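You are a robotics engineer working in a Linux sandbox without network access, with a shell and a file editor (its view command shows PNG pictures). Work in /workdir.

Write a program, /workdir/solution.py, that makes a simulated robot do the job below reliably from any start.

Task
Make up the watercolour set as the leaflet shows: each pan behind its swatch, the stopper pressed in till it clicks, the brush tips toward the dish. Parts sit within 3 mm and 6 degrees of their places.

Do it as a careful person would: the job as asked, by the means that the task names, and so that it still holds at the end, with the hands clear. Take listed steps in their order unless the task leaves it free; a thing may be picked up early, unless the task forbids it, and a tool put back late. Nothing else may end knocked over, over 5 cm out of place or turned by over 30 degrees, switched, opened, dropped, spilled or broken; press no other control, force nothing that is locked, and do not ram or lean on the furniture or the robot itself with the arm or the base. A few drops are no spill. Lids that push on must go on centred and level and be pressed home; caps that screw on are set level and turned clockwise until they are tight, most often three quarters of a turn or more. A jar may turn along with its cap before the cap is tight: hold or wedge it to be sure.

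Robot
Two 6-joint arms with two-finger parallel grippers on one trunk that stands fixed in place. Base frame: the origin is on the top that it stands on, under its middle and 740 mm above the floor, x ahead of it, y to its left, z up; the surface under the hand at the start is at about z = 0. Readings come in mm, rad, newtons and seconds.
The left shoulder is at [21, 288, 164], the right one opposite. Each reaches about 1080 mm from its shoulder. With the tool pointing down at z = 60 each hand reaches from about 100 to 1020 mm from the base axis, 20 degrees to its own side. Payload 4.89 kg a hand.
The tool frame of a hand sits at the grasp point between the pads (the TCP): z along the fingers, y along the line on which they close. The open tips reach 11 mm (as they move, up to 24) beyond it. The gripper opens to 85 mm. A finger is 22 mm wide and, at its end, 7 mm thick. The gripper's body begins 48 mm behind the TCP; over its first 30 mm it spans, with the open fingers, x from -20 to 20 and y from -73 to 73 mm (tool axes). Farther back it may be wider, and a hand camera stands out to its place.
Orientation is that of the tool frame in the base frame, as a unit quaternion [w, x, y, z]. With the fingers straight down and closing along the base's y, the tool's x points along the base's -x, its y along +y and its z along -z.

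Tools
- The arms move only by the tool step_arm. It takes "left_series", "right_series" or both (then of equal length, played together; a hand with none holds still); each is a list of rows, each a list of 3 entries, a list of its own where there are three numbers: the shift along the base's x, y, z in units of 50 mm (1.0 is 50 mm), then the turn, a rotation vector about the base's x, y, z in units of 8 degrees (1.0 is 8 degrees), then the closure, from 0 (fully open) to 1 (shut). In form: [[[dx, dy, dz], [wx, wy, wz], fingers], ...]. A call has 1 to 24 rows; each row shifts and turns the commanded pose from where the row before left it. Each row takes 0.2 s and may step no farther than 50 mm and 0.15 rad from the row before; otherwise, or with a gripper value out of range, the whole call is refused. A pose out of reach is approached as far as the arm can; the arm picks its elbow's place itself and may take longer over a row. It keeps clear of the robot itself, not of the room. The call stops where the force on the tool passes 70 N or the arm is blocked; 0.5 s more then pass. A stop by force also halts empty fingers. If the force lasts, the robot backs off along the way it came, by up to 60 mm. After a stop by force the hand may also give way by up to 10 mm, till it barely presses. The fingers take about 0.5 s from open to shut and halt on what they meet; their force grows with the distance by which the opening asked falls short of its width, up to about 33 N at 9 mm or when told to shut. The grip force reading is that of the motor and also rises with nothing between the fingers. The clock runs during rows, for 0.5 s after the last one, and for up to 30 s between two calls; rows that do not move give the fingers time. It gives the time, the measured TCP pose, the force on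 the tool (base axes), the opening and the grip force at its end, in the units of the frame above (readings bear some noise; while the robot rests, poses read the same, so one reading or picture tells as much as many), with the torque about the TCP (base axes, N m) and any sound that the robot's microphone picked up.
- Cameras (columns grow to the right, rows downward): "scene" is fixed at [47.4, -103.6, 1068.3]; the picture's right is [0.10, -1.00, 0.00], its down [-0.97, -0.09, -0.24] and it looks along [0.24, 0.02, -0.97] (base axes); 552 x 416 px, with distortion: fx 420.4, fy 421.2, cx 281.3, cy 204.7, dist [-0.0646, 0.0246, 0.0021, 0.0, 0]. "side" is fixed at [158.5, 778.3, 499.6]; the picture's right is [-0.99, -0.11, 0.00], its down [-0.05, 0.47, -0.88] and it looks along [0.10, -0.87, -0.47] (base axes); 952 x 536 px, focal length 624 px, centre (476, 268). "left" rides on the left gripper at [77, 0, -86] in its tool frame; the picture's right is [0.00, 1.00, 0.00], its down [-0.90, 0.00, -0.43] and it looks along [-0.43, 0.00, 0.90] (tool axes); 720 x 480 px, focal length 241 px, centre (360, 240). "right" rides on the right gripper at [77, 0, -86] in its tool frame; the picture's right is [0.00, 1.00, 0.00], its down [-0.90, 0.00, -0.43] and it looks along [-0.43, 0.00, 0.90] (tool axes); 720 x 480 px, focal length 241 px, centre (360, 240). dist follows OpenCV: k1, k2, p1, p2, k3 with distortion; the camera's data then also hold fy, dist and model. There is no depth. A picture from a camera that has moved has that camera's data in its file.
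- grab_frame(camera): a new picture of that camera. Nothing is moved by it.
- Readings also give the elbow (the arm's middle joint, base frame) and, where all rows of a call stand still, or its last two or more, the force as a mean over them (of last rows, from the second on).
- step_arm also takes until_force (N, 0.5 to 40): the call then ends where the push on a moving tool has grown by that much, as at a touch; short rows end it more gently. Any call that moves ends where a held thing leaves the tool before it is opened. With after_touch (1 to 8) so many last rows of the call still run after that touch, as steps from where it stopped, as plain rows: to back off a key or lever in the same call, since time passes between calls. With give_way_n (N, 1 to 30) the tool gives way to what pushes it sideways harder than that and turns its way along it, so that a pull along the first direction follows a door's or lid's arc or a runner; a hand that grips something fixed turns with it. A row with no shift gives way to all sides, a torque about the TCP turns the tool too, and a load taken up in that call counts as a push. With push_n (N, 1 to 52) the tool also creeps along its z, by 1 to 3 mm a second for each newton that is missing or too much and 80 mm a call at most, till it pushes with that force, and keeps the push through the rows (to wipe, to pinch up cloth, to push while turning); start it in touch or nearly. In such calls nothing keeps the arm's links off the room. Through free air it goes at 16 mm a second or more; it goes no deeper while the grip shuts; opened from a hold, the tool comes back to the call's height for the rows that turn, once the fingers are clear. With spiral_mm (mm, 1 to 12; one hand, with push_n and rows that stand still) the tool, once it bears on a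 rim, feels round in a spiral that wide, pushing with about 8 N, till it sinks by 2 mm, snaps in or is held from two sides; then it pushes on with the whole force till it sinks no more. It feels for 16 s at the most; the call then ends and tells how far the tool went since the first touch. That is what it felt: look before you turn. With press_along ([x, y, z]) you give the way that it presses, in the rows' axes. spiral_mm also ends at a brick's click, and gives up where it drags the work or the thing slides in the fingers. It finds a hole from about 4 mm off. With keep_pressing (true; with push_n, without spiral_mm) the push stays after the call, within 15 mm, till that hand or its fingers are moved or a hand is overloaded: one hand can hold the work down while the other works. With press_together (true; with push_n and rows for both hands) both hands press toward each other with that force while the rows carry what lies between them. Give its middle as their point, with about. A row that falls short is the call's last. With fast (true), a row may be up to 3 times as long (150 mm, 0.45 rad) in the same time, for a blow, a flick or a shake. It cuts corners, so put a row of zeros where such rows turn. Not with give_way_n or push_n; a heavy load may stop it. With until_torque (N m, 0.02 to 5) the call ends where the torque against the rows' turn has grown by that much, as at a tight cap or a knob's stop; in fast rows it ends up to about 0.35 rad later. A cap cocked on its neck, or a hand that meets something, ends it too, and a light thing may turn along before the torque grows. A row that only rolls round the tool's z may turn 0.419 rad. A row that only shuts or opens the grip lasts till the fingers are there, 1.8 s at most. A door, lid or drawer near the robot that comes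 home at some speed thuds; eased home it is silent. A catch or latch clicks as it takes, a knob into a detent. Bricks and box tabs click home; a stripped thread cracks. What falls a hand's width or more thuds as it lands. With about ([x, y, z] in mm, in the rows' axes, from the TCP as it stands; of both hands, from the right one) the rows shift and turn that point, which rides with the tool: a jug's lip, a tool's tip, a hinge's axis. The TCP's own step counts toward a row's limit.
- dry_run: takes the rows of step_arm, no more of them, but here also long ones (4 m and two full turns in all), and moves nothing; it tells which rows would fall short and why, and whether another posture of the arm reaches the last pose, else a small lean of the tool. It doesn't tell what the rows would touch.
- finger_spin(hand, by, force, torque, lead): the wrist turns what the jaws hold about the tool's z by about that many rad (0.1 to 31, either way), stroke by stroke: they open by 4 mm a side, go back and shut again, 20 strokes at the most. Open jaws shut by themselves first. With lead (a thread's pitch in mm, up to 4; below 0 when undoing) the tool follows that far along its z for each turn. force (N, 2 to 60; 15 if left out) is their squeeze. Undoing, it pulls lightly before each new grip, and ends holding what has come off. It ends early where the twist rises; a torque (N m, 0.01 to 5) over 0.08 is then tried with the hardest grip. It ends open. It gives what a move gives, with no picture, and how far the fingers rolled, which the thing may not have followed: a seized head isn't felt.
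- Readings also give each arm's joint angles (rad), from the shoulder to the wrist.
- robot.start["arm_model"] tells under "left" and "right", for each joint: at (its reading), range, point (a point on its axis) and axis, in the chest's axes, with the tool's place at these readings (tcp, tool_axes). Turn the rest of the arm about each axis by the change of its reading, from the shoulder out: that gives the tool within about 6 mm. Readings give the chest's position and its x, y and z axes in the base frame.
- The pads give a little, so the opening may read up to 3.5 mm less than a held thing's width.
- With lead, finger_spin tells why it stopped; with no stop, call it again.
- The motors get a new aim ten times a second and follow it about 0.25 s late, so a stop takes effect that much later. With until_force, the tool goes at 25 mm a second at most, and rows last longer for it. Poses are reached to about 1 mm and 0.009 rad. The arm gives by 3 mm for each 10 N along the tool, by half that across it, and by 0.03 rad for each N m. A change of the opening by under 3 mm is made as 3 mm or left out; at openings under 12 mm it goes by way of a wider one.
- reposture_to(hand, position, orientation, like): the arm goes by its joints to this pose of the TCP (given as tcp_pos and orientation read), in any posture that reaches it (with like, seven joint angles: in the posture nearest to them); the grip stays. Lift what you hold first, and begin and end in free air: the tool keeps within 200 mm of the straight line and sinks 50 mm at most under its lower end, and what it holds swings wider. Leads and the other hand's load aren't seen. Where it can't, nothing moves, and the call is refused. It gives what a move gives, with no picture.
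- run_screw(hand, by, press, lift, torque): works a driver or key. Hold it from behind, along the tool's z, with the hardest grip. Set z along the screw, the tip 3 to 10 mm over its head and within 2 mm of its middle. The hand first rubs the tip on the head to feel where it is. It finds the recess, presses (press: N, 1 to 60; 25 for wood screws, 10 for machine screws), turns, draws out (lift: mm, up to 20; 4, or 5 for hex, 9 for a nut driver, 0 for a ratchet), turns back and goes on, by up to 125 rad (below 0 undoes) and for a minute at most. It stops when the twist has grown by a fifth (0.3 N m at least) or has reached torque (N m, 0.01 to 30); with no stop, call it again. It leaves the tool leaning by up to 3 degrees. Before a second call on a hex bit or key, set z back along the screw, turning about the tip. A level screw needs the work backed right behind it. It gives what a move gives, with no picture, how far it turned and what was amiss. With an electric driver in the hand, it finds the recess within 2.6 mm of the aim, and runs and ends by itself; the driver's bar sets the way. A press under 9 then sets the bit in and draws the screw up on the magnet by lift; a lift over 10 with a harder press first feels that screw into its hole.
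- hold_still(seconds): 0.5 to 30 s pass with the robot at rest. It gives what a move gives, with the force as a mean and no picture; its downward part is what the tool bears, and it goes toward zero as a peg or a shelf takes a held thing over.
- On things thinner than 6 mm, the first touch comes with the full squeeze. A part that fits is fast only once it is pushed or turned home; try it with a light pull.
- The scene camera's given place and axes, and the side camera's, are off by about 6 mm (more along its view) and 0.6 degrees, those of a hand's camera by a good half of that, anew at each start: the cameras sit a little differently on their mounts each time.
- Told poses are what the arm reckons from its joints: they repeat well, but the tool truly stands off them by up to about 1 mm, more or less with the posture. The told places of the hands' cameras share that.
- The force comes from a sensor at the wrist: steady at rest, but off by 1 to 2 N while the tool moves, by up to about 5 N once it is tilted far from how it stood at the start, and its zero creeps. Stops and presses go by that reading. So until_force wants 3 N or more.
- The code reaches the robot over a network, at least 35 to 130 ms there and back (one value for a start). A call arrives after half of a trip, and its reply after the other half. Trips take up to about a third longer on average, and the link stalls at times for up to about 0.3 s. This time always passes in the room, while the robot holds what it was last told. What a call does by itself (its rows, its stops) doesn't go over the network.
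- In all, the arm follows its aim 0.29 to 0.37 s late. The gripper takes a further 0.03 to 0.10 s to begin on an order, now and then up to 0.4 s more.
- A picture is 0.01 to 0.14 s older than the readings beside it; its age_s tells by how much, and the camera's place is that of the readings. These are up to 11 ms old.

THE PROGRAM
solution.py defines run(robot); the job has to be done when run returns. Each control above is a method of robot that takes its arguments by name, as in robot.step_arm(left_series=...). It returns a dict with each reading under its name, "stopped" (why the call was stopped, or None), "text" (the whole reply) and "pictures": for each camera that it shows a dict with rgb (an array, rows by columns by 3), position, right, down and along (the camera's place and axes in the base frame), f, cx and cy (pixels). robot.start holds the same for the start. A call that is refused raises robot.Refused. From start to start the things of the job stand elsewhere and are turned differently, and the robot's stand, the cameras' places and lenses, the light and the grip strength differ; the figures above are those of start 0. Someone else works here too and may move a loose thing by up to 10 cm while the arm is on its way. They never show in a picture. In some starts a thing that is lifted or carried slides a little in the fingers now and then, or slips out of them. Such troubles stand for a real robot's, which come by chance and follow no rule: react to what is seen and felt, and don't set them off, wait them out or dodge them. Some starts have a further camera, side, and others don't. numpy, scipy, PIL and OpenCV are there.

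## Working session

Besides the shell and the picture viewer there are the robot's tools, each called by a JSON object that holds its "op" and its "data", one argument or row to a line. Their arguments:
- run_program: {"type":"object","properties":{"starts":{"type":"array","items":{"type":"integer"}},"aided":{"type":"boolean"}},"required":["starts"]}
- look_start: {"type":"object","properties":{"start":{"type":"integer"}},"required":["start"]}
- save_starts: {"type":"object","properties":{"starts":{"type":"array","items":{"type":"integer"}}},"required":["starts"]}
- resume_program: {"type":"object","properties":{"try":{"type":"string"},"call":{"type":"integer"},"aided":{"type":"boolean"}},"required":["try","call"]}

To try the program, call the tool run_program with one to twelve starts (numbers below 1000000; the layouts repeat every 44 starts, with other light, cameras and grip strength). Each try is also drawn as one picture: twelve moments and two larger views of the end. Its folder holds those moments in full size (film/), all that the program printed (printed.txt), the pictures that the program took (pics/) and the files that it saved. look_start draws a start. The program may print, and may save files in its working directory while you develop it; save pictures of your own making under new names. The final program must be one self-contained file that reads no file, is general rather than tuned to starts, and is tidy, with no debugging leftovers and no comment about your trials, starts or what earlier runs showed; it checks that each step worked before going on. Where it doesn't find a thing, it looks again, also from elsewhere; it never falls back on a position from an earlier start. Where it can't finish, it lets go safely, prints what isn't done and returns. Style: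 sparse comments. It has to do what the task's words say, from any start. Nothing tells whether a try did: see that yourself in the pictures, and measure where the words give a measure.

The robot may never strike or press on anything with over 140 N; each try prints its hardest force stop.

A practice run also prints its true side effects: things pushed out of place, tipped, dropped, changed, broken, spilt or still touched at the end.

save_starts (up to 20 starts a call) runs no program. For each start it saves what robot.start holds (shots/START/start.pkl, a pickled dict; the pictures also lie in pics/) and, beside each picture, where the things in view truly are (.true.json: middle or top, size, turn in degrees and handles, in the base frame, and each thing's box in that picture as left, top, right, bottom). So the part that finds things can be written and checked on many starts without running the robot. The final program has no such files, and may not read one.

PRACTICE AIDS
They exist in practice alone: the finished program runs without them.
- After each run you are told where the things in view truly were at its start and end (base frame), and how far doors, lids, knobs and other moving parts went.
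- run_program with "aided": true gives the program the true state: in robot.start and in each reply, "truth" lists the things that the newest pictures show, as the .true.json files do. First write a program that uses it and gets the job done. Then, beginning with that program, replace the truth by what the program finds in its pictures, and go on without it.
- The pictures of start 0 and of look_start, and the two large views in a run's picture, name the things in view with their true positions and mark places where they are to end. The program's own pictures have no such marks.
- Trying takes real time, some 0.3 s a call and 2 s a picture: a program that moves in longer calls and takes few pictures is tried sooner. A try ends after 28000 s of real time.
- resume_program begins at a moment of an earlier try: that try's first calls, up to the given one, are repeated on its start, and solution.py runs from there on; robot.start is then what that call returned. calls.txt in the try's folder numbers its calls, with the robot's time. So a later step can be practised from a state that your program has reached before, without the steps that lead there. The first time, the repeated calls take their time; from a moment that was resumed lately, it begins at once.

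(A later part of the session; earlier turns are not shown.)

View /workdir/v/a.png

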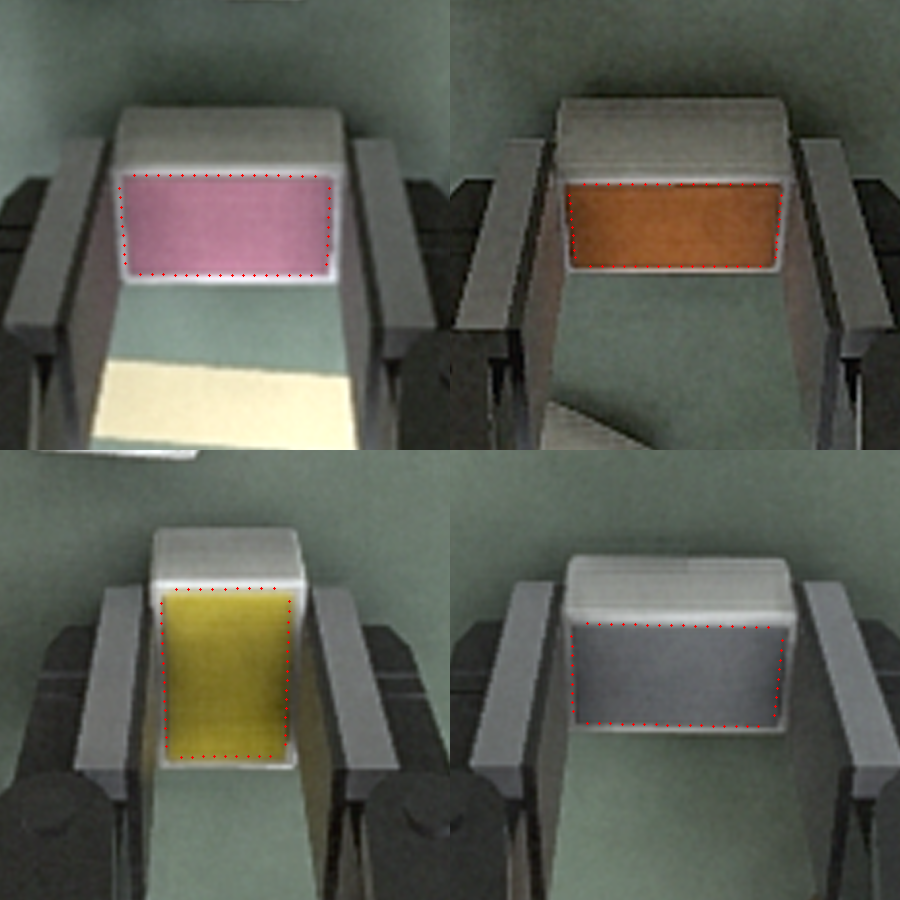

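```bash
cd /workdir && wc -l src/* && cat src/a_base.py src/b_view.py src/c_kin.py
```

```text
  114 src/a_base.py
  180 src/b_view.py
   80 src/c_kin.py
  173 src/d_edges.py
  208 src/e_find.py
  163 src/f_room.py
  110 src/g_arm.py
  197 src/h_eyes.py
  333 src/i_job.py
 1558 total
"""Make up the watercolour set in the order of its leaflet.

Lengths are in mm and angles in rad, in the robot's base frame. The tray and each part have a frame of
their own, with its origin under the middle; parts are gripped across their y axis.
"""
import itertools
import math
from collections import Counter
from contextlib import suppress
from dataclasses import dataclass, field

import cv2
import numpy as np
from scipy.optimize import linear_sum_assignment
from scipy.spatial.distance import cdist
from scipy.spatial.transform import Rotation

PI = math.pi
UP = np.array([0.0, 0.0, 1.0])
HANDS = ('left', 'right')

# The tray: x runs from the yellow swatch toward the pot, y from the brushes toward the back row.
TRAY_SIZE = (256, 182, 18)
TRAY_TOP, FLOOR = 18.0, 12.0
WELLS = [(-107.9 + 27 * i, y) for y in (63.9, 11.9) for i in range(6)]
SWATCH_OFFSET = -22.75
SLOTS = [(-87.8, -52.9), (-25.9, -52.9)]
POT_RECESS, DISH_RECESS = (88.0, 48.0), (88.0, -40.0)
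NOTCHES = [(-35.0, -38.0), (-35.0, -68.0)]
NOTCH_FLOOR, STAND_FLOOR, PLUG = FLOOR + 18, 18.0, 8.0
LEAFLET_WIDTH, LEAFLET_HEIGHT, LEAFLET_SLOPE = 418, 268, math.radians(59)

FAR_WALL, RIGHT_WALL = 640.0, -520.0
ON_TABLE = np.array([4, 4, 0.01, 1e-4, 1e-4, 0.1])

CAMERA_AT = np.array([77.0, 0.0, -86.0])
CAMERA_TILT = math.radians(25.5)


def rot(v):
    return cv2.Rodrigues(np.asarray(v, float))[0]


def rotvec(R):
    return Rotation.from_matrix(R).as_rotvec()


def rz(a):
    return rot([0, 0, a])


def norm(v):
    return np.linalg.norm(v, axis=-1)


def unit(v):
    v = np.asarray(v, float)
    return v / np.maximum(norm(v), 1e-9)[..., None]


def wrap(a, period=2 * PI):
    return (a + period / 2) % period - period / 2


def corners(xs, ys, zs):
    return np.array(list(itertools.product(xs, ys, zs)), float)


@dataclass
class Pose:
    p: np.ndarray
    R: np.ndarray = field(default_factory=lambda: np.eye(3))

    def __post_init__(self):
        self.p = np.array(self.p, float)

    def __call__(self, points):
        return np.asarray(points, float) @ self.R.T + self.p

    def __matmul__(self, other):
        return Pose(self(other.p), self.R @ other.R)

    def inv(self):
        return Pose(-self.p @ self.R, self.R.T)

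    def shifted(self, d):
        return Pose(self.p + d, self.R)

    def at_height(self, z):
        return Pose([self.p[0], self.p[1], z], self.R)

    @property
    def yaw(self):
        return math.atan2(self.R[1, 0] - self.R[0, 1], self.R[0, 0] + self.R[1, 1])

    @property
    def tilt(self):
        return math.acos(min(1.0, max(-1.0, self.R[2, 2])))


def flat(x, y, z=0.0, yaw=0.0):
    return Pose([x, y, z], rz(yaw))


def pointing_down(yaw=0.0, lean=0.0):
    """Tool axes. At yaw 0 the camera is on the robot's side; a lean above 0 lowers it."""
    return rz(yaw) @ rot([0, -lean, 0]) @ np.diag([-1.0, 1.0, -1.0])


def tip_reach(opening):
    """How far the finger tips stand beyond the TCP."""
    return math.sqrt(57.15 ** 2 - (opening / 2 - 5) ** 2) - 32.9


TABLE_COLOUR = np.array([0.86, 1.0, 0.88], np.float32)


def hand_outline(opening):
    """Convex pieces, in the tool frame, that cover the gripper as its own camera sees it."""
    t, h = tip_reach(opening) - 3, opening / 2
    pieces = [corners((-20, 20), (-40, 40), (-50, -84))]
    for s in (1, -1):
        end = corners((-11, 11), (s * h, s * (h + 7)), (t,))
        root = corners((-11, 11), (s * h, s * (h + 14)), (t - 38,))
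        knuckle = corners((-18, 18), (s * (h - 1), s * (h + 19)), (t - 46,))
        elbow = corners((-14, 14), (s * (h + 20), s * (h + 33)), (t - 53,))
        foot = corners((-18, 18), (s * 4, s * (62 + 0.3 * h)), (-75,))
        pieces += [np.r_[end, root], np.r_[root, knuckle], np.r_[knuckle, elbow, foot]]
    return pieces


class View:
    """A hand camera's picture, in colours that make the table's green 1 and white neutral."""

    def __init__(self, picture, hand, mount, opening, links, gain=None, leaflet=None):
        rgb = np.asarray(picture['rgb'], np.float32)
        self.hand, self.opening, self.links, self.leaflet = hand, opening, links, leaflet
        self.size = np.array(rgb.shape[1::-1])
        self.f = np.array([picture['f'], picture.get('fy', picture['f'])], float)
        self.c = np.array([picture['cx'], picture['cy']], float)
        if np.any(picture.get('dist', 0)):
            K = np.array([[self.f[0], 0, self.c[0]], [0, self.f[1], self.c[1]], [0, 0, 1]])
            rgb = cv2.undistort(rgb, K, np.asarray(picture['dist'], float))
        axes = np.array([picture['right'], picture['down'], picture['along']], float)
        self.told = Pose(picture['position'], Rotation.from_matrix(axes.T).as_matrix())
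        c, s = math.cos(CAMERA_TILT), math.sin(CAMERA_TILT)
        self.tool = self.told @ Pose(CAMERA_AT, np.array([[0, -c, -s], [1, 0, 0], [0, -s, c]])).inv()
        self.gain = self.table_gain(rgb, gain)
        self.img = np.maximum(rgb, 4) * self.gain
        self.set_mount(mount)

    @staticmethod
    def table_gain(rgb, earlier):
        px = cv2.blur(rgb, (5, 5))[::4, ::4].reshape(-1, 3) + 1
        px = px[px[:, 1] > 35]
        if earlier is None:
            green = px[px[:, 1] ** 2 > 1.2 * px[:, 0] * px[:, 2]]
            green = green[green[:, 0] < 1.08 * green[:, 1]]
            return TABLE_COLOUR / np.median(green if len(green) > 200 else px, 0)
        n = px * earlier / TABLE_COLOUR
        green = n[(np.abs(np.log(n[:, ::2] / n[:, 1:2])) < 0.06).all(1), 1]
        return earlier / np.float32(np.median(green)) if len(green) > 1500 else earlier

    def set_mount(self, mount):
        self.mount, self.camera = mount, self.told @ Pose(mount[:3], rot(mount[3:]))
        self.C = self.camera.p
        self._depth = None

    def local(self, points):
        return (np.asarray(points, float) - self.C) @ self.camera.R

    def project(self, points):
        q = self.local(points)
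        return q[..., :2] / np.maximum(q[..., 2:], 1e-2) * self.f + self.c

    def ray(self, uv):
        q = (np.asarray(uv, float) - self.c) / self.f
        return unit(np.concatenate([q, np.ones_like(q[..., :1])], -1) @ self.camera.R.T)

    def sample(self, uv):
        grid = np.clip(uv, -9, 9999).astype(np.float32).reshape(len(uv), -1, 2)
        out = cv2.remap(self.img, grid, None, cv2.INTER_LINEAR, borderMode=cv2.BORDER_REPLICATE)
        return out.reshape(uv.shape[:-1] + (3,))

    @property
    def depth(self):
        """How far each pixel sees before the robot or the leaflet is in the way."""
        if self._depth is None:
            w, h = map(int, self.size)
            rays = self.ray(np.stack(np.meshgrid(np.arange(3, w, 6), np.arange(3, h, 6)), -1))
            to = self.links[:, :3] - self.C
            along = rays @ to.T
            half = along ** 2 - norm(to) ** 2 + (self.links[:, 3] + 3) ** 2
            depth = np.where((half > 0) & (along > 0), along - np.sqrt(np.abs(half)), 2000).min(-1)
            if self.leaflet is not None:
                origin, rays = self.leaflet.inv()(self.C), rays @ self.leaflet.R
                normal = np.array([-math.sin(LEAFLET_SLOPE), 0, math.cos(LEAFLET_SLOPE)])
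                t = (3 - origin @ normal) / np.minimum(rays @ normal, -1e-3)
                hit = origin + t[..., None] * rays
                on = (np.abs(hit[..., 1]) < LEAFLET_WIDTH / 2 + 4) & (hit[..., 2] < LEAFLET_HEIGHT + 8) & (t > 0)
                depth = np.where(on, np.minimum(t, depth), depth)
            depth = cv2.resize(depth.astype(np.float32), (w, h), interpolation=cv2.INTER_NEAREST)
            self._depth = depth = cv2.erode(depth, np.ones((5, 5), np.uint8))
            depth[:3] = depth[-3:] = depth[:, :3] = depth[:, -3:] = 0
            for piece in hand_outline(self.opening):
                self.hide(self.tool(piece))
        return self._depth

    def hide(self, points):
        hull = cv2.convexHull(np.clip(self.project(points), -4000, 4000).round().astype(np.int32))
        cv2.fillConvexPoly(self.depth, hull, 0)
        cv2.polylines(self.depth, [hull], True, 0, 4)

    def sees(self, points):
        x, y = np.clip(self.project(points), 0, self.size - 1).round().astype(int).T
        return (self.depth[y, x] > norm(points - self.C)) & (self.local(points)[:, 2] > 20)


class TopView:
    """Pictures fused on a level plane, with the colour measures that tell the parts apart."""

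    def __init__(self, views, window, z, res):
        x0, y0, x1, y1 = window
        self.origin, self.res, self.z = np.array([x0, y0], float), res, z
        size = (int((x1 - x0) / res) + 1, int((y1 - y0) / res) + 1)
        total, weight = np.zeros(size[::-1] + (3,), np.float32), np.zeros(size[::-1], np.float32)
        xs, ys = (x0 + res * np.arange(size[0]))[None], (y0 + res * np.arange(size[1]))[:, None]
        for v in views:
            K = np.array([[v.f[0], 0, v.c[0]], [0, v.f[1], v.c[1]], [0, 0, 1]])
            plane = v.camera.R.T @ np.c_[[res, 0, 0], [0, res, 0], np.array([x0, y0, z]) - v.C]
            ahead = plane[2, 0] * (xs - x0) / res + plane[2, 1] * (ys - y0) / res + plane[2, 2] > 5
            far = np.sqrt((xs - v.C[0]) ** 2 + (ys - v.C[1]) ** 2 + (z - v.C[2]) ** 2).astype(np.float32)
            depth = cv2.warpPerspective(v.depth, K @ plane, size, flags=cv2.WARP_INVERSE_MAP | cv2.INTER_NEAREST)
            w = (ahead & (depth > far)) * (300 / far) ** 6
            rgb = cv2.warpPerspective(v.img, K @ plane, size, flags=cv2.WARP_INVERSE_MAP | cv2.INTER_LINEAR)
            total += rgb * w[..., None]
            weight += w
        self.seen = (weight > 2e-3).astype(np.float32)
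        self.rgb = np.where(self.seen[..., None] > 0, total / np.maximum(weight, 1e-9)[..., None], TABLE_COLOUR)
        r, g, b = cv2.split(np.log(self.rgb))
        self.white = np.minimum(np.minimum(r, g), b)
        self.light, self.red, self.blue = g, r - g, b - g

    def at(self, img, points):
        xy = ((np.asarray(points)[..., :2] - self.origin) / self.res).astype(np.float32)
        return cv2.remap(img.astype(np.float32), xy.reshape(1, -1, 2), None, cv2.INTER_LINEAR).reshape(xy.shape[:-1])

    def like(self, red, blue, width):
        return np.exp(-0.5 * ((self.red - red) ** 2 + (self.blue - blue) ** 2) / width ** 2).astype(np.float32)

    @property
    def table(self):
        return self.like(*np.log(TABLE_COLOUR[::2]), 0.07) * self.seen

    def ring(self, img, inner, outer):
        n = int(outer / self.res) + 1
        r = np.hypot(*np.mgrid[-n:n + 1, -n:n + 1]) * self.res
        kernel = (np.clip((outer - r) / self.res + 0.5, 0, 1) * np.clip((r - inner) / self.res + 0.5, 0, 1))
        return cv2.filter2D(img, -1, (kernel / kernel.sum()).astype(np.float32))

    def sweep(self, score, maps, yaws):
        """The best of score(box) over the yaws; box(i, x, y, w, h) is map i's mean over a turned box."""
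        h, w = self.seen.shape
        best, best_yaw = np.full((h, w), -9, np.float32), np.zeros((h, w), np.float32)
        for yaw in yaws:
            c, s = abs(math.cos(yaw)), abs(math.sin(yaw))
            size = (int(w * c + h * s) + 2, int(w * s + h * c) + 2)
            M = cv2.getRotationMatrix2D((w / 2, h / 2), math.degrees(yaw), 1)
            M[:, 2] += (size[0] - w) / 2, (size[1] - h) / 2
            turned = [cv2.warpAffine(m, M, size) for m in maps]
            means = {}

            def box(i, x, y, bw, bh):
                if (i, bw, bh) not in means:
                    means[i, bw, bh] = cv2.blur(turned[i], tuple(int(d / self.res) // 2 * 2 + 1 for d in (bw, bh)))
                shift = np.array([[1, 0, -x / self.res], [0, 1, -y / self.res]])
                return cv2.warpAffine(means[i, bw, bh], shift, size)

            found = cv2.warpAffine(score(box), M, (w, h), flags=cv2.WARP_INVERSE_MAP | cv2.INTER_LINEAR)
            best_yaw[found > best] = yaw
            np.maximum(best, found, out=best)
        return best, best_yaw

    def peaks(self, score, yaw, least, apart, count):
        score, found = score.copy(), []
        for _ in range(count):
            _, top, _, at = cv2.minMaxLoc(score)
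            if top < least:
                break
            found.append((top, *(self.origin + self.res * np.array(at)), 0.0 if yaw is None else float(yaw[at[::-1]])))
            cv2.circle(score, at, int(apart / self.res), -9, -1)
        return found


MAST = np.array([(0, 0, 0, 55), (0, 0, 25, 54), (0, 0, 55, 42)]
                + [(x, y, 90, 14) for x in range(-100, 61, 16) for y in (-14, 14)]
                + [(-0.38 * h, 0, 100 + h, 26) for h in range(20, 800, 30)] + [(20, -70, 1075, 130)], float)


def hand_spheres(opening):
    """Spheres (x, y, z, radius) that cover the fingers, the gripper's body and its camera, in the tool frame."""
    t, h = tip_reach(opening), opening / 2
    spheres = [(0, 0, -95, 41), (0, 0, -125, 41), (82, 0, -96, 30), (52, 0, -116, 20)]
    for s in (1, -1):
        spheres += [(x, s * (h + 3.5), t - z, 4) for x in (-8, 0, 8) for z in (4, 11, 19)]
        spheres += [(x, s * (h + y), t - z, r) for x in (-5, 5) for y, z, r in ((6, 28, 7), (9, 42, 13), (16, 58, 16))]
        spheres += [(0, s * 14, -70, 23), (0, s * (h / 2 + 26), -72, 22)]
    return np.array(spheres, float)


def carry(pose, spheres):
    return np.c_[pose(spheres[:, :3]), spheres[:, 3]]


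def gap(a, b):
    return (cdist(a[:, :3], b[:, :3]) - a[:, 3:] - b[:, 3]).min()


class Chain:
    """One arm's joints, from the model that the robot gives."""
    RODS = [(74, 2), (62, 3), (62, 4), (52, 10), (62, 4), (42, 11), (43, 5), (43, 4), (43, 4)]
    SHOULDER, WRIST = slice(0, 13), slice(34, None)

    def __init__(self, model, chest, chest_axes):
        self.keep = keep = [i for i, a in enumerate(model['axis']) if np.linalg.norm(a) > 0.5]
        B = np.asarray(chest_axes, float)
        self.q0 = np.asarray(model['at'], float)[keep]
        self.range = np.asarray(model['range'], float)[keep]
        self.point = np.asarray(model['point'], float)[keep] @ B + chest
        self.axis = unit(np.asarray(model['axis'], float)[keep] @ B)
        self.tcp = np.asarray(model['tcp'], float) @ B + chest
        self.tool = Rotation.from_matrix((np.asarray(model['tool_axes'], float) @ B).T).as_matrix()
        self.rod, self.share, self.radius = map(np.array, zip(*[
            (i, k / (n - 1), r) for i, (r, n) in enumerate(self.RODS) for k in range(n)]))

    def forward(self, q):
        R, t = np.eye(3), np.zeros(3)
        points, axes = np.empty((6, 3)), np.empty((6, 3))
        for i in range(6):
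            points[i], axes[i] = R @ self.point[i] + t, R @ self.axis[i]
            R = R @ rot(self.axis[i] * (q[i] - self.q0[i]))
            t = points[i] - R @ self.point[i]
        return Pose(R @ self.tcp + t, R @ self.tool), points, axes

    def links(self, q):
        """Spheres that cover the arm from its foot to the flange."""
        _, points, axes = self.forward(q)
        foot, shoulder, elbow, wrist1, wrist2, flange = points
        knee = wrist2 + (flange - wrist2) @ axes[4] * axes[4]
        out, across, back, up = unit([shoulder - foot, wrist2 - wrist1, wrist2 - knee, knee - flange])
        a, b = np.array([(foot * [1, 1, 0.05], foot * [1, 1, 0.3]), (foot * [1, 1, 0.55], foot + 15 * UP),
                         (foot, shoulder + 12 * out), (shoulder, elbow + 131 * out), (elbow + 143 * out, elbow),
                         (elbow, wrist1), (wrist1 - 14 * across, wrist2), (wrist2 + 14 * back, knee),
                         (knee + 14 * up, flange)])[self.rod].transpose(1, 0, 2)
        return np.c_[a + self.share[:, None] * (b - a), self.radius]

    def inverse(self, pose):
        """The joint angles for a tool pose in the arm's starting posture, or None if it is out of reach."""
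        q = self.q0.copy()
        now, then = pose([0, 0, -242]) - self.point[0], self.tcp - 242 * self.tool[:, 2] - self.point[0]
        swing = wrap(math.atan2(now[1], now[0]) - math.atan2(then[1], then[0]))
        q[0] += swing * self.axis[0, 2]
        q[5] += wrap(Pose(pose.p, pose.R @ self.tool.T).yaw - swing) * self.axis[5, 2]
        for _ in range(16):
            tool, points, axes = self.forward(q)
            err = np.r_[pose.p - tool.p, 200 * cv2.Rodrigues(pose.R @ tool.R.T)[0].ravel()]
            if np.abs(err).max() < 0.5:
                q[5] = wrap(q[5])
                inside = (q > self.range[:, 0] + 0.06).all() and (q < self.range[:, 1] - 0.06).all()
                return q if inside and q[2] > 0.3 and 0.35 < q[4] * np.sign(self.q0[4]) < 2.8 else None
            J = np.r_[np.cross(axes, tool.p - points).T, 200 * axes.T]
            dq = np.linalg.solve(J.T @ J + 20 * np.eye(6), J.T @ err)
            q += dq / max(1, np.abs(dq).max() / 0.5)
        return None
```

```bash
cd /workdir && cat src/d_edges.py
```

```text
BLUE, LIGHT, RED = np.array([(0.1, 0.2, 0.7), (0.35, 0.45, 0.2), (0.5, -0.5, 0.0)])
ANY = np.zeros(3)


def edge_line(a, b, out, rise, step=2.0):
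    """Rows of point, direction, outward normal, and the colour mix that rises outward."""
    a, b = np.array(a, float), np.array(b, float)
    n = max(2, int(norm(b - a) / step) + 1)
    return np.c_[np.linspace(a, b, n), np.tile(np.r_[unit(b - a), out, rise], (n, 1))]


def edge_box(x, y, z, w, h, rise, step=2.0, trim=2.0):
    rows = []
    for s in (1, -1):
        ex, ey = x + s * w / 2, y + s * h / 2
        rows.append(edge_line((ex, y - h / 2 + trim, z), (ex, y + h / 2 - trim, z), (s, 0, 0), rise, step))
        rows.append(edge_line((x - w / 2 + trim, ey, z), (x + w / 2 - trim, ey, z), (0, s, 0), rise, step))
    return np.concatenate(rows)


def edge_circle(x, y, z, r, rise, n=48):
    a = np.arange(n) * 2 * PI / n
    out = np.c_[np.cos(a), np.sin(a), np.zeros(n)]
    return np.c_[[x, y, z] + r * out, np.cross(UP, out), out, np.tile(rise, (n, 1))]


def edge_silhouette(view, pose, solid):
    """The outline of a convex solid as this view sees it."""
    eye = pose.inv()(view.C)
    hull = solid[cv2.convexHull(view.project(pose(solid)).astype(np.float32), returnPoints=False).ravel()]
    rows = []
    for a, b in zip(hull, np.roll(hull, -1, 0)):
        out = unit(np.cross(b - a, a - eye))
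        n = max(1, round(norm(b - a) / 2.5))
        points = a + (np.arange(n)[:, None] + 0.5) / n * (b - a)
        rows.append(np.c_[points, np.tile(np.r_[unit(b - a), out * np.sign(out @ (a - solid.mean(0))), ANY], (n, 1))])
    return np.concatenate(rows)


def cylinder(r, z0, z1):
    return np.concatenate([edge_circle(0, 0, z, r, ANY, 40)[:, :3] for z in (z0, z1)])


def tray_outline():
    return edge_box(0, 0, TRAY_TOP, *TRAY_SIZE[:2], (-1, 0, 0), 6, 5)


def tray_edges():
    rows = [tray_outline()]
    for x, y in WELLS:
        rows.append(edge_box(x, y, TRAY_TOP, 21.1, 32.2, (0.6, 0.4, 0), 5, 4))
        rows.append(edge_box(x + 0.1, y + SWATCH_OFFSET, TRAY_TOP + 0.4, 19.0, 8.2, BLUE, 3, 2.5))
    rows += [edge_box(x, y, TRAY_TOP, 15.0, 62.9, (0.6, 0.4, 0), 4, 3) for x, y in SLOTS]
    rows.append(edge_circle(*POT_RECESS, TRAY_TOP, 20.7, (0.6, 0.4, 0), 32))
    rows.append(edge_circle(*DISH_RECESS, TRAY_TOP, 24.7, (0.6, 0.4, 0), 32))
    return np.concatenate(rows)


@dataclass
class Matches:
    view: View
    points: np.ndarray
    pixels: np.ndarray
    normals: np.ndarray
    sought: int

    def linearise(self, pose):
        """Misses in pixels, their slope by the points' places in the camera's frame, and those places."""
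        q = self.view.local(pose(self.points))
        miss = ((q[:, :2] / q[:, 2:] * self.view.f + self.view.c - self.pixels) * self.normals).sum(1)
        g = self.normals * self.view.f / q[:, 2:]
        return miss, np.c_[g, -(g * q[:, :2]).sum(1) / q[:, 2]], q


def hue_first(step):
    """The colour mix that shows up a step between two colours, with its hue counting for more than a shadow."""
    level = step.mean(1, keepdims=True)
    return (level + 8 * (step - level)) / np.maximum(np.hypot(2.4 * level, 4 * norm(step - level)[:, None]), 1e-6)


def match_edges(view, edges, pose, reach, least=0.05):
    """Looks for each edge point across its edge, up to reach pixels from where the pose puts it."""
    P = pose(edges[:, :3])
    seen = view.sees(P)
    edges, P = edges[seen], P[seen]
    uv = view.project(P)
    if not len(P):
        return Matches(view, P, uv, uv, 0)
    along = unit(view.project(P + 0.1 * edges[:, 3:6] @ pose.R.T) - uv)
    across = along[:, ::-1] * [-1, 1]
    outward = ((view.project(P + 0.1 * edges[:, 6:9] @ pose.R.T) - uv) * across).sum(1)
    across *= np.where(outward < 0, -1, 1)[:, None]
    s = np.arange(-reach - 1, reach + 1.01, 0.5)
    line = uv[:, None] + s[None, :, None] * across[:, None]
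    profile = sum(view.sample(line + k * along[:, None]) for k in (-1.2, 0, 1.2)) / 3
    step = profile[:, -3:].mean(1) - profile[:, :3].mean(1)
    mix = np.where(edges[:, 9:].any(1, keepdims=True), edges[:, 9:], hue_first(step))
    profile = (profile * mix[:, None]).sum(2)
    slope = profile[:, 2:] - profile[:, :-2]
    a, b, c = slope[:, :-2], slope[:, 1:-1], slope[:, 2:]
    s = s[2:-2]
    strength = np.where((b >= a) & (b >= c), b, -1)
    i = (strength * (1 - 0.5 * (s / reach) ** 2)).argmax(1)
    a, b, c, strength = (m[np.arange(len(i)), i] for m in (a, b, c, strength))
    offset = s[i] + 0.25 * (a - c) / np.minimum(a - 2 * b + c, -1e-6)
    ok = strength > least
    return Matches(view, edges[ok, :3], (uv + offset[:, None] * across)[ok], across[ok], len(edges))


def robust(miss, scale):
    return 1 / (1 + (miss / scale) ** 2) ** 2


@dataclass
class Fit:
    pose: Pose
    support: float
    count: int
    spread: np.ndarray


def fit_pose(views, edges_of, start, leeway, reaches, axes=np.eye(3), pivot=(0, 0, 0), least=0.05):
    """Refines a pose on edges. leeway: how far it may well be off, in shifts and turns on the given axes."""
    pose, prior = start, np.diag(1 / np.asarray(leeway, float) ** 2)
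    H, matches = prior, []
    for reach in reaches:
        matches = [match_edges(v, edges_of(v, pose), pose, reach, least) for v in views]
        for scale in (reach, max(0.8, reach / 2), max(0.8, reach / 4)):
            centre = pose(pivot)
            away = np.r_[(centre - start(pivot)) @ axes, rotvec(pose.R @ start.R.T) @ axes]
            H, b = prior.copy(), prior @ away
            for m in matches:
                miss, g, _ = m.linearise(pose)
                g = g @ m.view.camera.R.T
                J = np.c_[g @ axes, np.cross(pose(m.points) - centre, g) @ axes]
                w = robust(miss, scale) / max(0.7, scale / 2) ** 2
                H += J.T @ (J * w[:, None])
                b += J.T @ (w * miss)
            step = -np.linalg.solve(H, b)
            turn = rot(axes @ step[3:])
            pose = Pose(centre + axes @ step[:3] + turn @ (pose.p - centre), turn @ pose.R)
    count = sum(int((np.abs(m.linearise(pose)[0]) < 0.9).sum()) for m in matches)
    sought = sum(m.sought for m in matches)
    return Fit(pose, count / max(sought, 1), count, np.sqrt(np.diag(np.linalg.inv(H))))


def calibrate(views, tray, mounts):
    """Finds how each camera truly sits on its hand, along with the tray's pose, from views of the tray."""
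    outline, edges = tray_outline(), tray_edges()
    mounts = {h: m.copy() for h, m in mounts.items()}
    prior = np.r_[np.full(3, 1e-6), np.tile(1 / np.array([4, 4, 4, 0.007, 0.007, 0.007]) ** 2, 2)]
    for turn, reach in enumerate((14, 10, 6, 4, 3, 2, 2)):
        matches = [match_edges(v, outline if turn < 3 else edges, tray, reach) for v in views]
        for scale in (reach, max(1, reach / 2), max(1, reach / 4)):
            H, b = np.diag(prior), prior * np.r_[0, 0, 0, mounts['left'], mounts['right']]
            for m in matches:
                miss, g, q = m.linearise(tray)
                world = g @ m.view.camera.R.T
                J = np.zeros((len(miss), 15))
                J[:, :3] = np.c_[world[:, :2], np.cross(tray(m.points) - tray.p, world)[:, 2]]
                k = 3 + 6 * HANDS.index(m.view.hand)
                J[:, k:k + 6] = -np.c_[g, np.cross(q, g)]
                w = robust(miss, scale) / 9
                H += J.T @ (J * w[:, None])
                b += J.T @ (w * miss)
            step = -np.linalg.solve(H, b)
            tray = flat(tray.p[0] + step[0], tray.p[1] + step[1], 0, tray.yaw + step[2])
            mounts = {h: mounts[h] + step[3 + 6 * i:9 + 6 * i] for i, h in enumerate(HANDS)}
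            for v in views:
                v.set_mount(mounts[v.hand])
    return tray, mounts
```

```bash
cd /workdir && cat src/e_find.py
```

```text
def mean_colour(views, points):
    total, weight = np.zeros(3), 1e-12
    for v in views:
        w = v.sees(points) * (200 / norm(points - v.C)) ** 6
        total, weight = total + w @ np.log(v.sample(v.project(points))), weight + w.sum()
    return total / weight


def colour_gap(a, b):
    """How unlike two paints are; brightness counts for less than hue."""
    d = np.asarray(a) - b
    level = d.mean(-1, keepdims=True)
    return np.hypot(norm(d - level), 0.45 * level[..., 0])


def swatch_colours(views, tray):
    return np.array([mean_colour(views, tray(corners((x - 5, x, x + 5), y + SWATCH_OFFSET + np.array([-1, 1]),
                                                     (TRAY_TOP,)))) for x, y in WELLS])


def find_tray(views):
    top = TopView(views, (0, -480, 720, 480), TRAY_TOP, 5)
    wood = top.like(0.16, -0.32, 0.09)
    w, h, _ = TRAY_SIZE
    score, yaw = top.sweep(lambda box: 2 * box(0, 0, 0, w, h) - 1.5 * box(0, 0, 0, w + 40, h + 40), [wood],
                           np.radians(np.arange(0, 180, 4)))
    for _, x, y, yaw in top.peaks(score, yaw, 0.25, 100, 1):
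        bare = corners(range(50, 125, 8), (-78, -4, 4, 78), (0,))
        both = [flat(x, y, 0, yaw), flat(x, y, 0, yaw + PI)]
        swatches = np.array([(u, v + SWATCH_OFFSET, 0) for u, v in WELLS])
        return max(both, key=lambda t: top.at(wood, t(bare)).mean() - top.at(wood, t(swatches)).mean())
    return None


def find_leaflet(views):
    """The pose of the middle of the leaflet's lower edge, with x pointing behind it."""
    top = TopView(views, (250, -520, 720, 520), 4, 3)
    paper, w = top.like(0, -0.02, 0.06) * (top.light > 0.1), LEAFLET_WIDTH

    def score(box):
        ends = np.maximum(*[box(0, 8, s * (w / 2 + 20), 9, 20) for s in (1, -1)])
        return box(0, 8, 0, 9, w) - box(0, -10, 0, 9, w) - 0.3 * ends

    for _, x, y, yaw in top.peaks(*top.sweep(score, [paper], np.radians(np.arange(-40, 41, 1.5))), 0.3, 100, 1):
        run = np.array([1 / math.tan(LEAFLET_SLOPE), 0, 1])
        left, right = np.array([0, w / 2, 6]), np.array([0, -w / 2, 6])
        edges = np.r_[edge_line(left, right, (-1, 0, 0), -BLUE, 8),
                      edge_line(left, left + 150 * run, (0, 1, 0), -BLUE, 8),
                      edge_line(right, right + 150 * run, (0, -1, 0), -BLUE, 8)]
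        return fit_pose(views, lambda v, p: edges, flat(x, y, 0, yaw), ON_TABLE * 5, (14, 8, 4)).pose
    return None


def find_bounds(views):
    """How far the table top is seen to go, ahead and to the right."""
    top = TopView(views, (100, -760, 860, 400), 0, 4)
    table = top.table > 0.4
    rows = np.nonzero(table[:, :100].mean(1) > 0.3)[0]
    right = top.origin[1] + top.res * rows.min() if len(rows) else RIGHT_WALL
    columns = np.nonzero(table[int((right + 20 - top.origin[1]) / top.res):].mean(0) > 0.12)[0]
    return top.origin[0] + top.res * columns.max() if len(columns) else FAR_WALL, right


class Kind:
    """What a sort of part looks like and how it is held.

    period: the turn after which it looks the same (0 if round). seen_at, res, least: the height, grain and least
    score of the top view in which it is sought. grip: where the finger tips go. turns: the ways round to grip it.
    """
    period, turns, entry = 0, np.arange(24) * PI / 12, 6.0
    paint, needs = np.zeros((1, 3)), None

    def spot(self, views, window, z, count):
        top = TopView(views, window, z + self.seen_at, self.res)
        return [flat(x, y, z, yaw) for _, x, y, yaw in top.peaks(*self.score(top), self.least, 14, count)]

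    def fit(self, views, pose, colour, leeway=ON_TABLE, reaches=(4, 3, 2), axes=np.eye(3)):
        return fit_pose(views, lambda v, p: self.edges(v, p, colour), pose, leeway, reaches, axes, self.grip)

    def width(self, turn):
        return self.size[int(abs(math.cos(turn)) > 0.5)]

    def hold(self, turn, lean):
        """The tool's pose in the part's frame."""
        R = pointing_down(turn, lean)
        low = self.grip[2] + 11 * abs(math.sin(lean))
        middle = min((low + self.size[2]) / 2, low + 8)
        return Pose([self.grip[0], 0, middle] + R[:, 2] * ((middle - low) / math.cos(lean) - tip_reach(self.width(turn))), R)

    def hull(self):
        x, y, z = self.size / 2
        return corners((-x, x), (-y, y), (0, 2 * z)) if self.period else cylinder(x, 0, 2 * z)

    def spheres(self):
        x, y, z = self.size / 2
        if not self.period:
            return np.c_[cylinder(x - 3, 3, 2 * z - 3)[::4], np.full(20, 3)]
        points = corners(*[np.linspace(3 - h, h - 3, 2 + int(h / 10)) for h in (x, y)], (3, 2 * z - 3))
        return np.c_[points, np.full(len(points), 3)]


class Pan(Kind):
    size, period = np.array([20, 31, 15.0]), PI
    grip, turns = (0, 0, 6.8), (0, PI, PI / 2, -PI / 2)
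    seen_at, res, least = 15, 1.0, 0.15
    paint = corners((-4, 0, 4), (-9, -3, 3, 9), (15,))

    def edges(self, view, pose, colour):
        mix = np.maximum(2 - np.exp(colour), 0.05)
        return edge_box(0, 0, 15.3, 16.4, 27.4, mix / mix.sum(), 1.5)

    def score(self, top):
        def rim(box):
            sides = [box(0, 9.1 * s, 0, 1, 25) - np.maximum(box(0, 5.5 * s, 0, 1, 21), box(0, 13 * s, 0, 1, 25))
                     for s in (1, -1)]
            sides += [box(0, 0, 14.6 * s, 15, 1) - np.maximum(box(0, 0, 11 * s, 11, 1), box(0, 0, 18.5 * s, 15, 1))
                      for s in (1, -1)]
            sides = np.minimum(sides, 0.4)
            return sides.mean(0) + sides.min(0)

        return top.sweep(rim, [top.white], np.radians(np.arange(0, 180, 7.5)))


class Rest(Kind):
    size, period = np.array([14, 62, 24.0]), PI
    grip, turns = (0, 0, 8.5), (PI / 2, -PI / 2, 0, PI)
    seen_at, res, least = 22, 1.5, 0.15

    def edges(self, view, pose, colour):
        flats = [(-30, -24.5, 24), (-18.5, -11.5, 18), (-5.5, 5.5, 24), (11.5, 18.5, 18), (24.5, 30, 24)]
        rows = [edge_line((7 * s, a, z), (7 * s, b, z), (s, 0, 0), -BLUE, 1.5) for a, b, z in flats for s in (1, -1)]
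        return np.concatenate(rows + [edge_line((-5, 31 * s, 24), (5, 31 * s, 24), (0, s, 0), -BLUE, 1.2)
                                      for s in (1, -1)])

    def score(self, top):
        def bar(box):
            inside = np.minimum.reduce([box(0, 0, y, 9, 17) for y in (-20, 0, 20)])
            around = [box(0, 13 * s, 0, 4, 56) for s in (1, -1)] + [box(0, 0, 37 * s, 10, 4) for s in (1, -1)]
            return inside - 0.5 * np.mean(around, 0) - 0.5 * np.max(around, 0)

        return top.sweep(bar, [np.clip(top.white, -0.15, 0.6)], np.radians(np.arange(0, 180, 6)))


class Dish(Kind):
    size, grip = np.array([48, 48, 18.0]), (0, 0, 7.5)
    seen_at, res, least = 18, 1.0, 0.15

    def edges(self, view, pose, colour):
        return np.r_[edge_circle(0, 0, 18, 24, -BLUE, 60), edge_circle(0, 0, 18, 21, LIGHT, 40)]

    def score(self, top):
        white = np.clip(top.white, -0.15, 0.6)
        neutral = top.ring(top.like(0, 0, 0.06), 0, 22)
        return (top.ring(white, 21, 24) - top.ring(white, 26, 30)) * neutral, None


class Pot(Kind):
    size, grip = np.array([40, 40, 42.0]), (0, 0, 18.0)
    seen_at, res, least = 42, 1.0, 0.2

    def edges(self, view, pose, colour):
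        return np.r_[edge_circle(0, 0, 42, 20, -BLUE), edge_circle(0, 0, 42, 17, LIGHT)]

    def score(self, top):
        rim = top.ring(top.light, 17, 20) - top.ring(top.light, 11, 15.5)
        return top.ring(top.like(-0.27, 0.14, 0.13), 0, 20) * (0.4 + np.clip(rim, 0, 1)), None


class Stopper(Kind):
    size, grip, entry = np.array([40, 40, 20.0]), (0, 0, 8.5), PLUG
    seen_at, res, least, needs = 20, 1.5, 0.4, Pot
    head = cylinder(20, 8, 20)

    def edges(self, view, pose, colour):
        return edge_silhouette(view, pose, self.head)

    def score(self, top):
        brown = top.like(0.2, -0.17, 0.09)
        return top.ring(brown, 0, 19) - top.ring(brown, 23, 31), None


class Brush(Kind):
    size, period = np.array([154, 12, 12.0]), 2 * PI
    grip, turns = (-22, 0, -4.0), (0, PI)
    seen_at, res, least, needs = 9, 1.5, 0.45, Rest
    handle = cylinder(6, -77, 27.5)[:, [2, 0, 1]] + [0, 0, 6]

    def edges(self, view, pose, colour):
        rows = edge_silhouette(view, pose, self.handle)
        arcs = [edge_circle(0, 0, x, 6.6, -RED, 28) for x in (27.5, 45)]
        for arc, s in zip(arcs, (-1, 1)):
            arc[:, 6:9] = 0, 0, s
            arc[:, :9] = arc[:, [2, 0, 1, 5, 3, 4, 8, 6, 7]]
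        arcs = np.concatenate(arcs)
        arcs = arcs[unit(arcs[:, 1:3]) @ unit((pose.inv()(view.C) - [0, 0, 6])[1:]) > 0.4]
        arcs[:, 2] += 6
        return np.r_[rows[rows[:, 0] < 24], arcs]

    def score(self, top):
        def stick(box):
            flanks = np.maximum(box(0, -25, 13, 90, 4), box(0, -25, -13, 90, 4))
            return 0.5 * (box(0, -25, 0, 100, 7) - flanks + box(1, 36, 0, 15, 7))

        return top.sweep(stick, [top.like(0.05, -0.43, 0.1), np.clip(top.red - 0.4, 0, 0.8) / 0.8],
                         np.radians(np.arange(0, 360, 5)))


KINDS = PAN, REST, DISH, POT, STOPPER, BRUSH = Pan(), Rest(), Dish(), Pot(), Stopper(), Brush()
```

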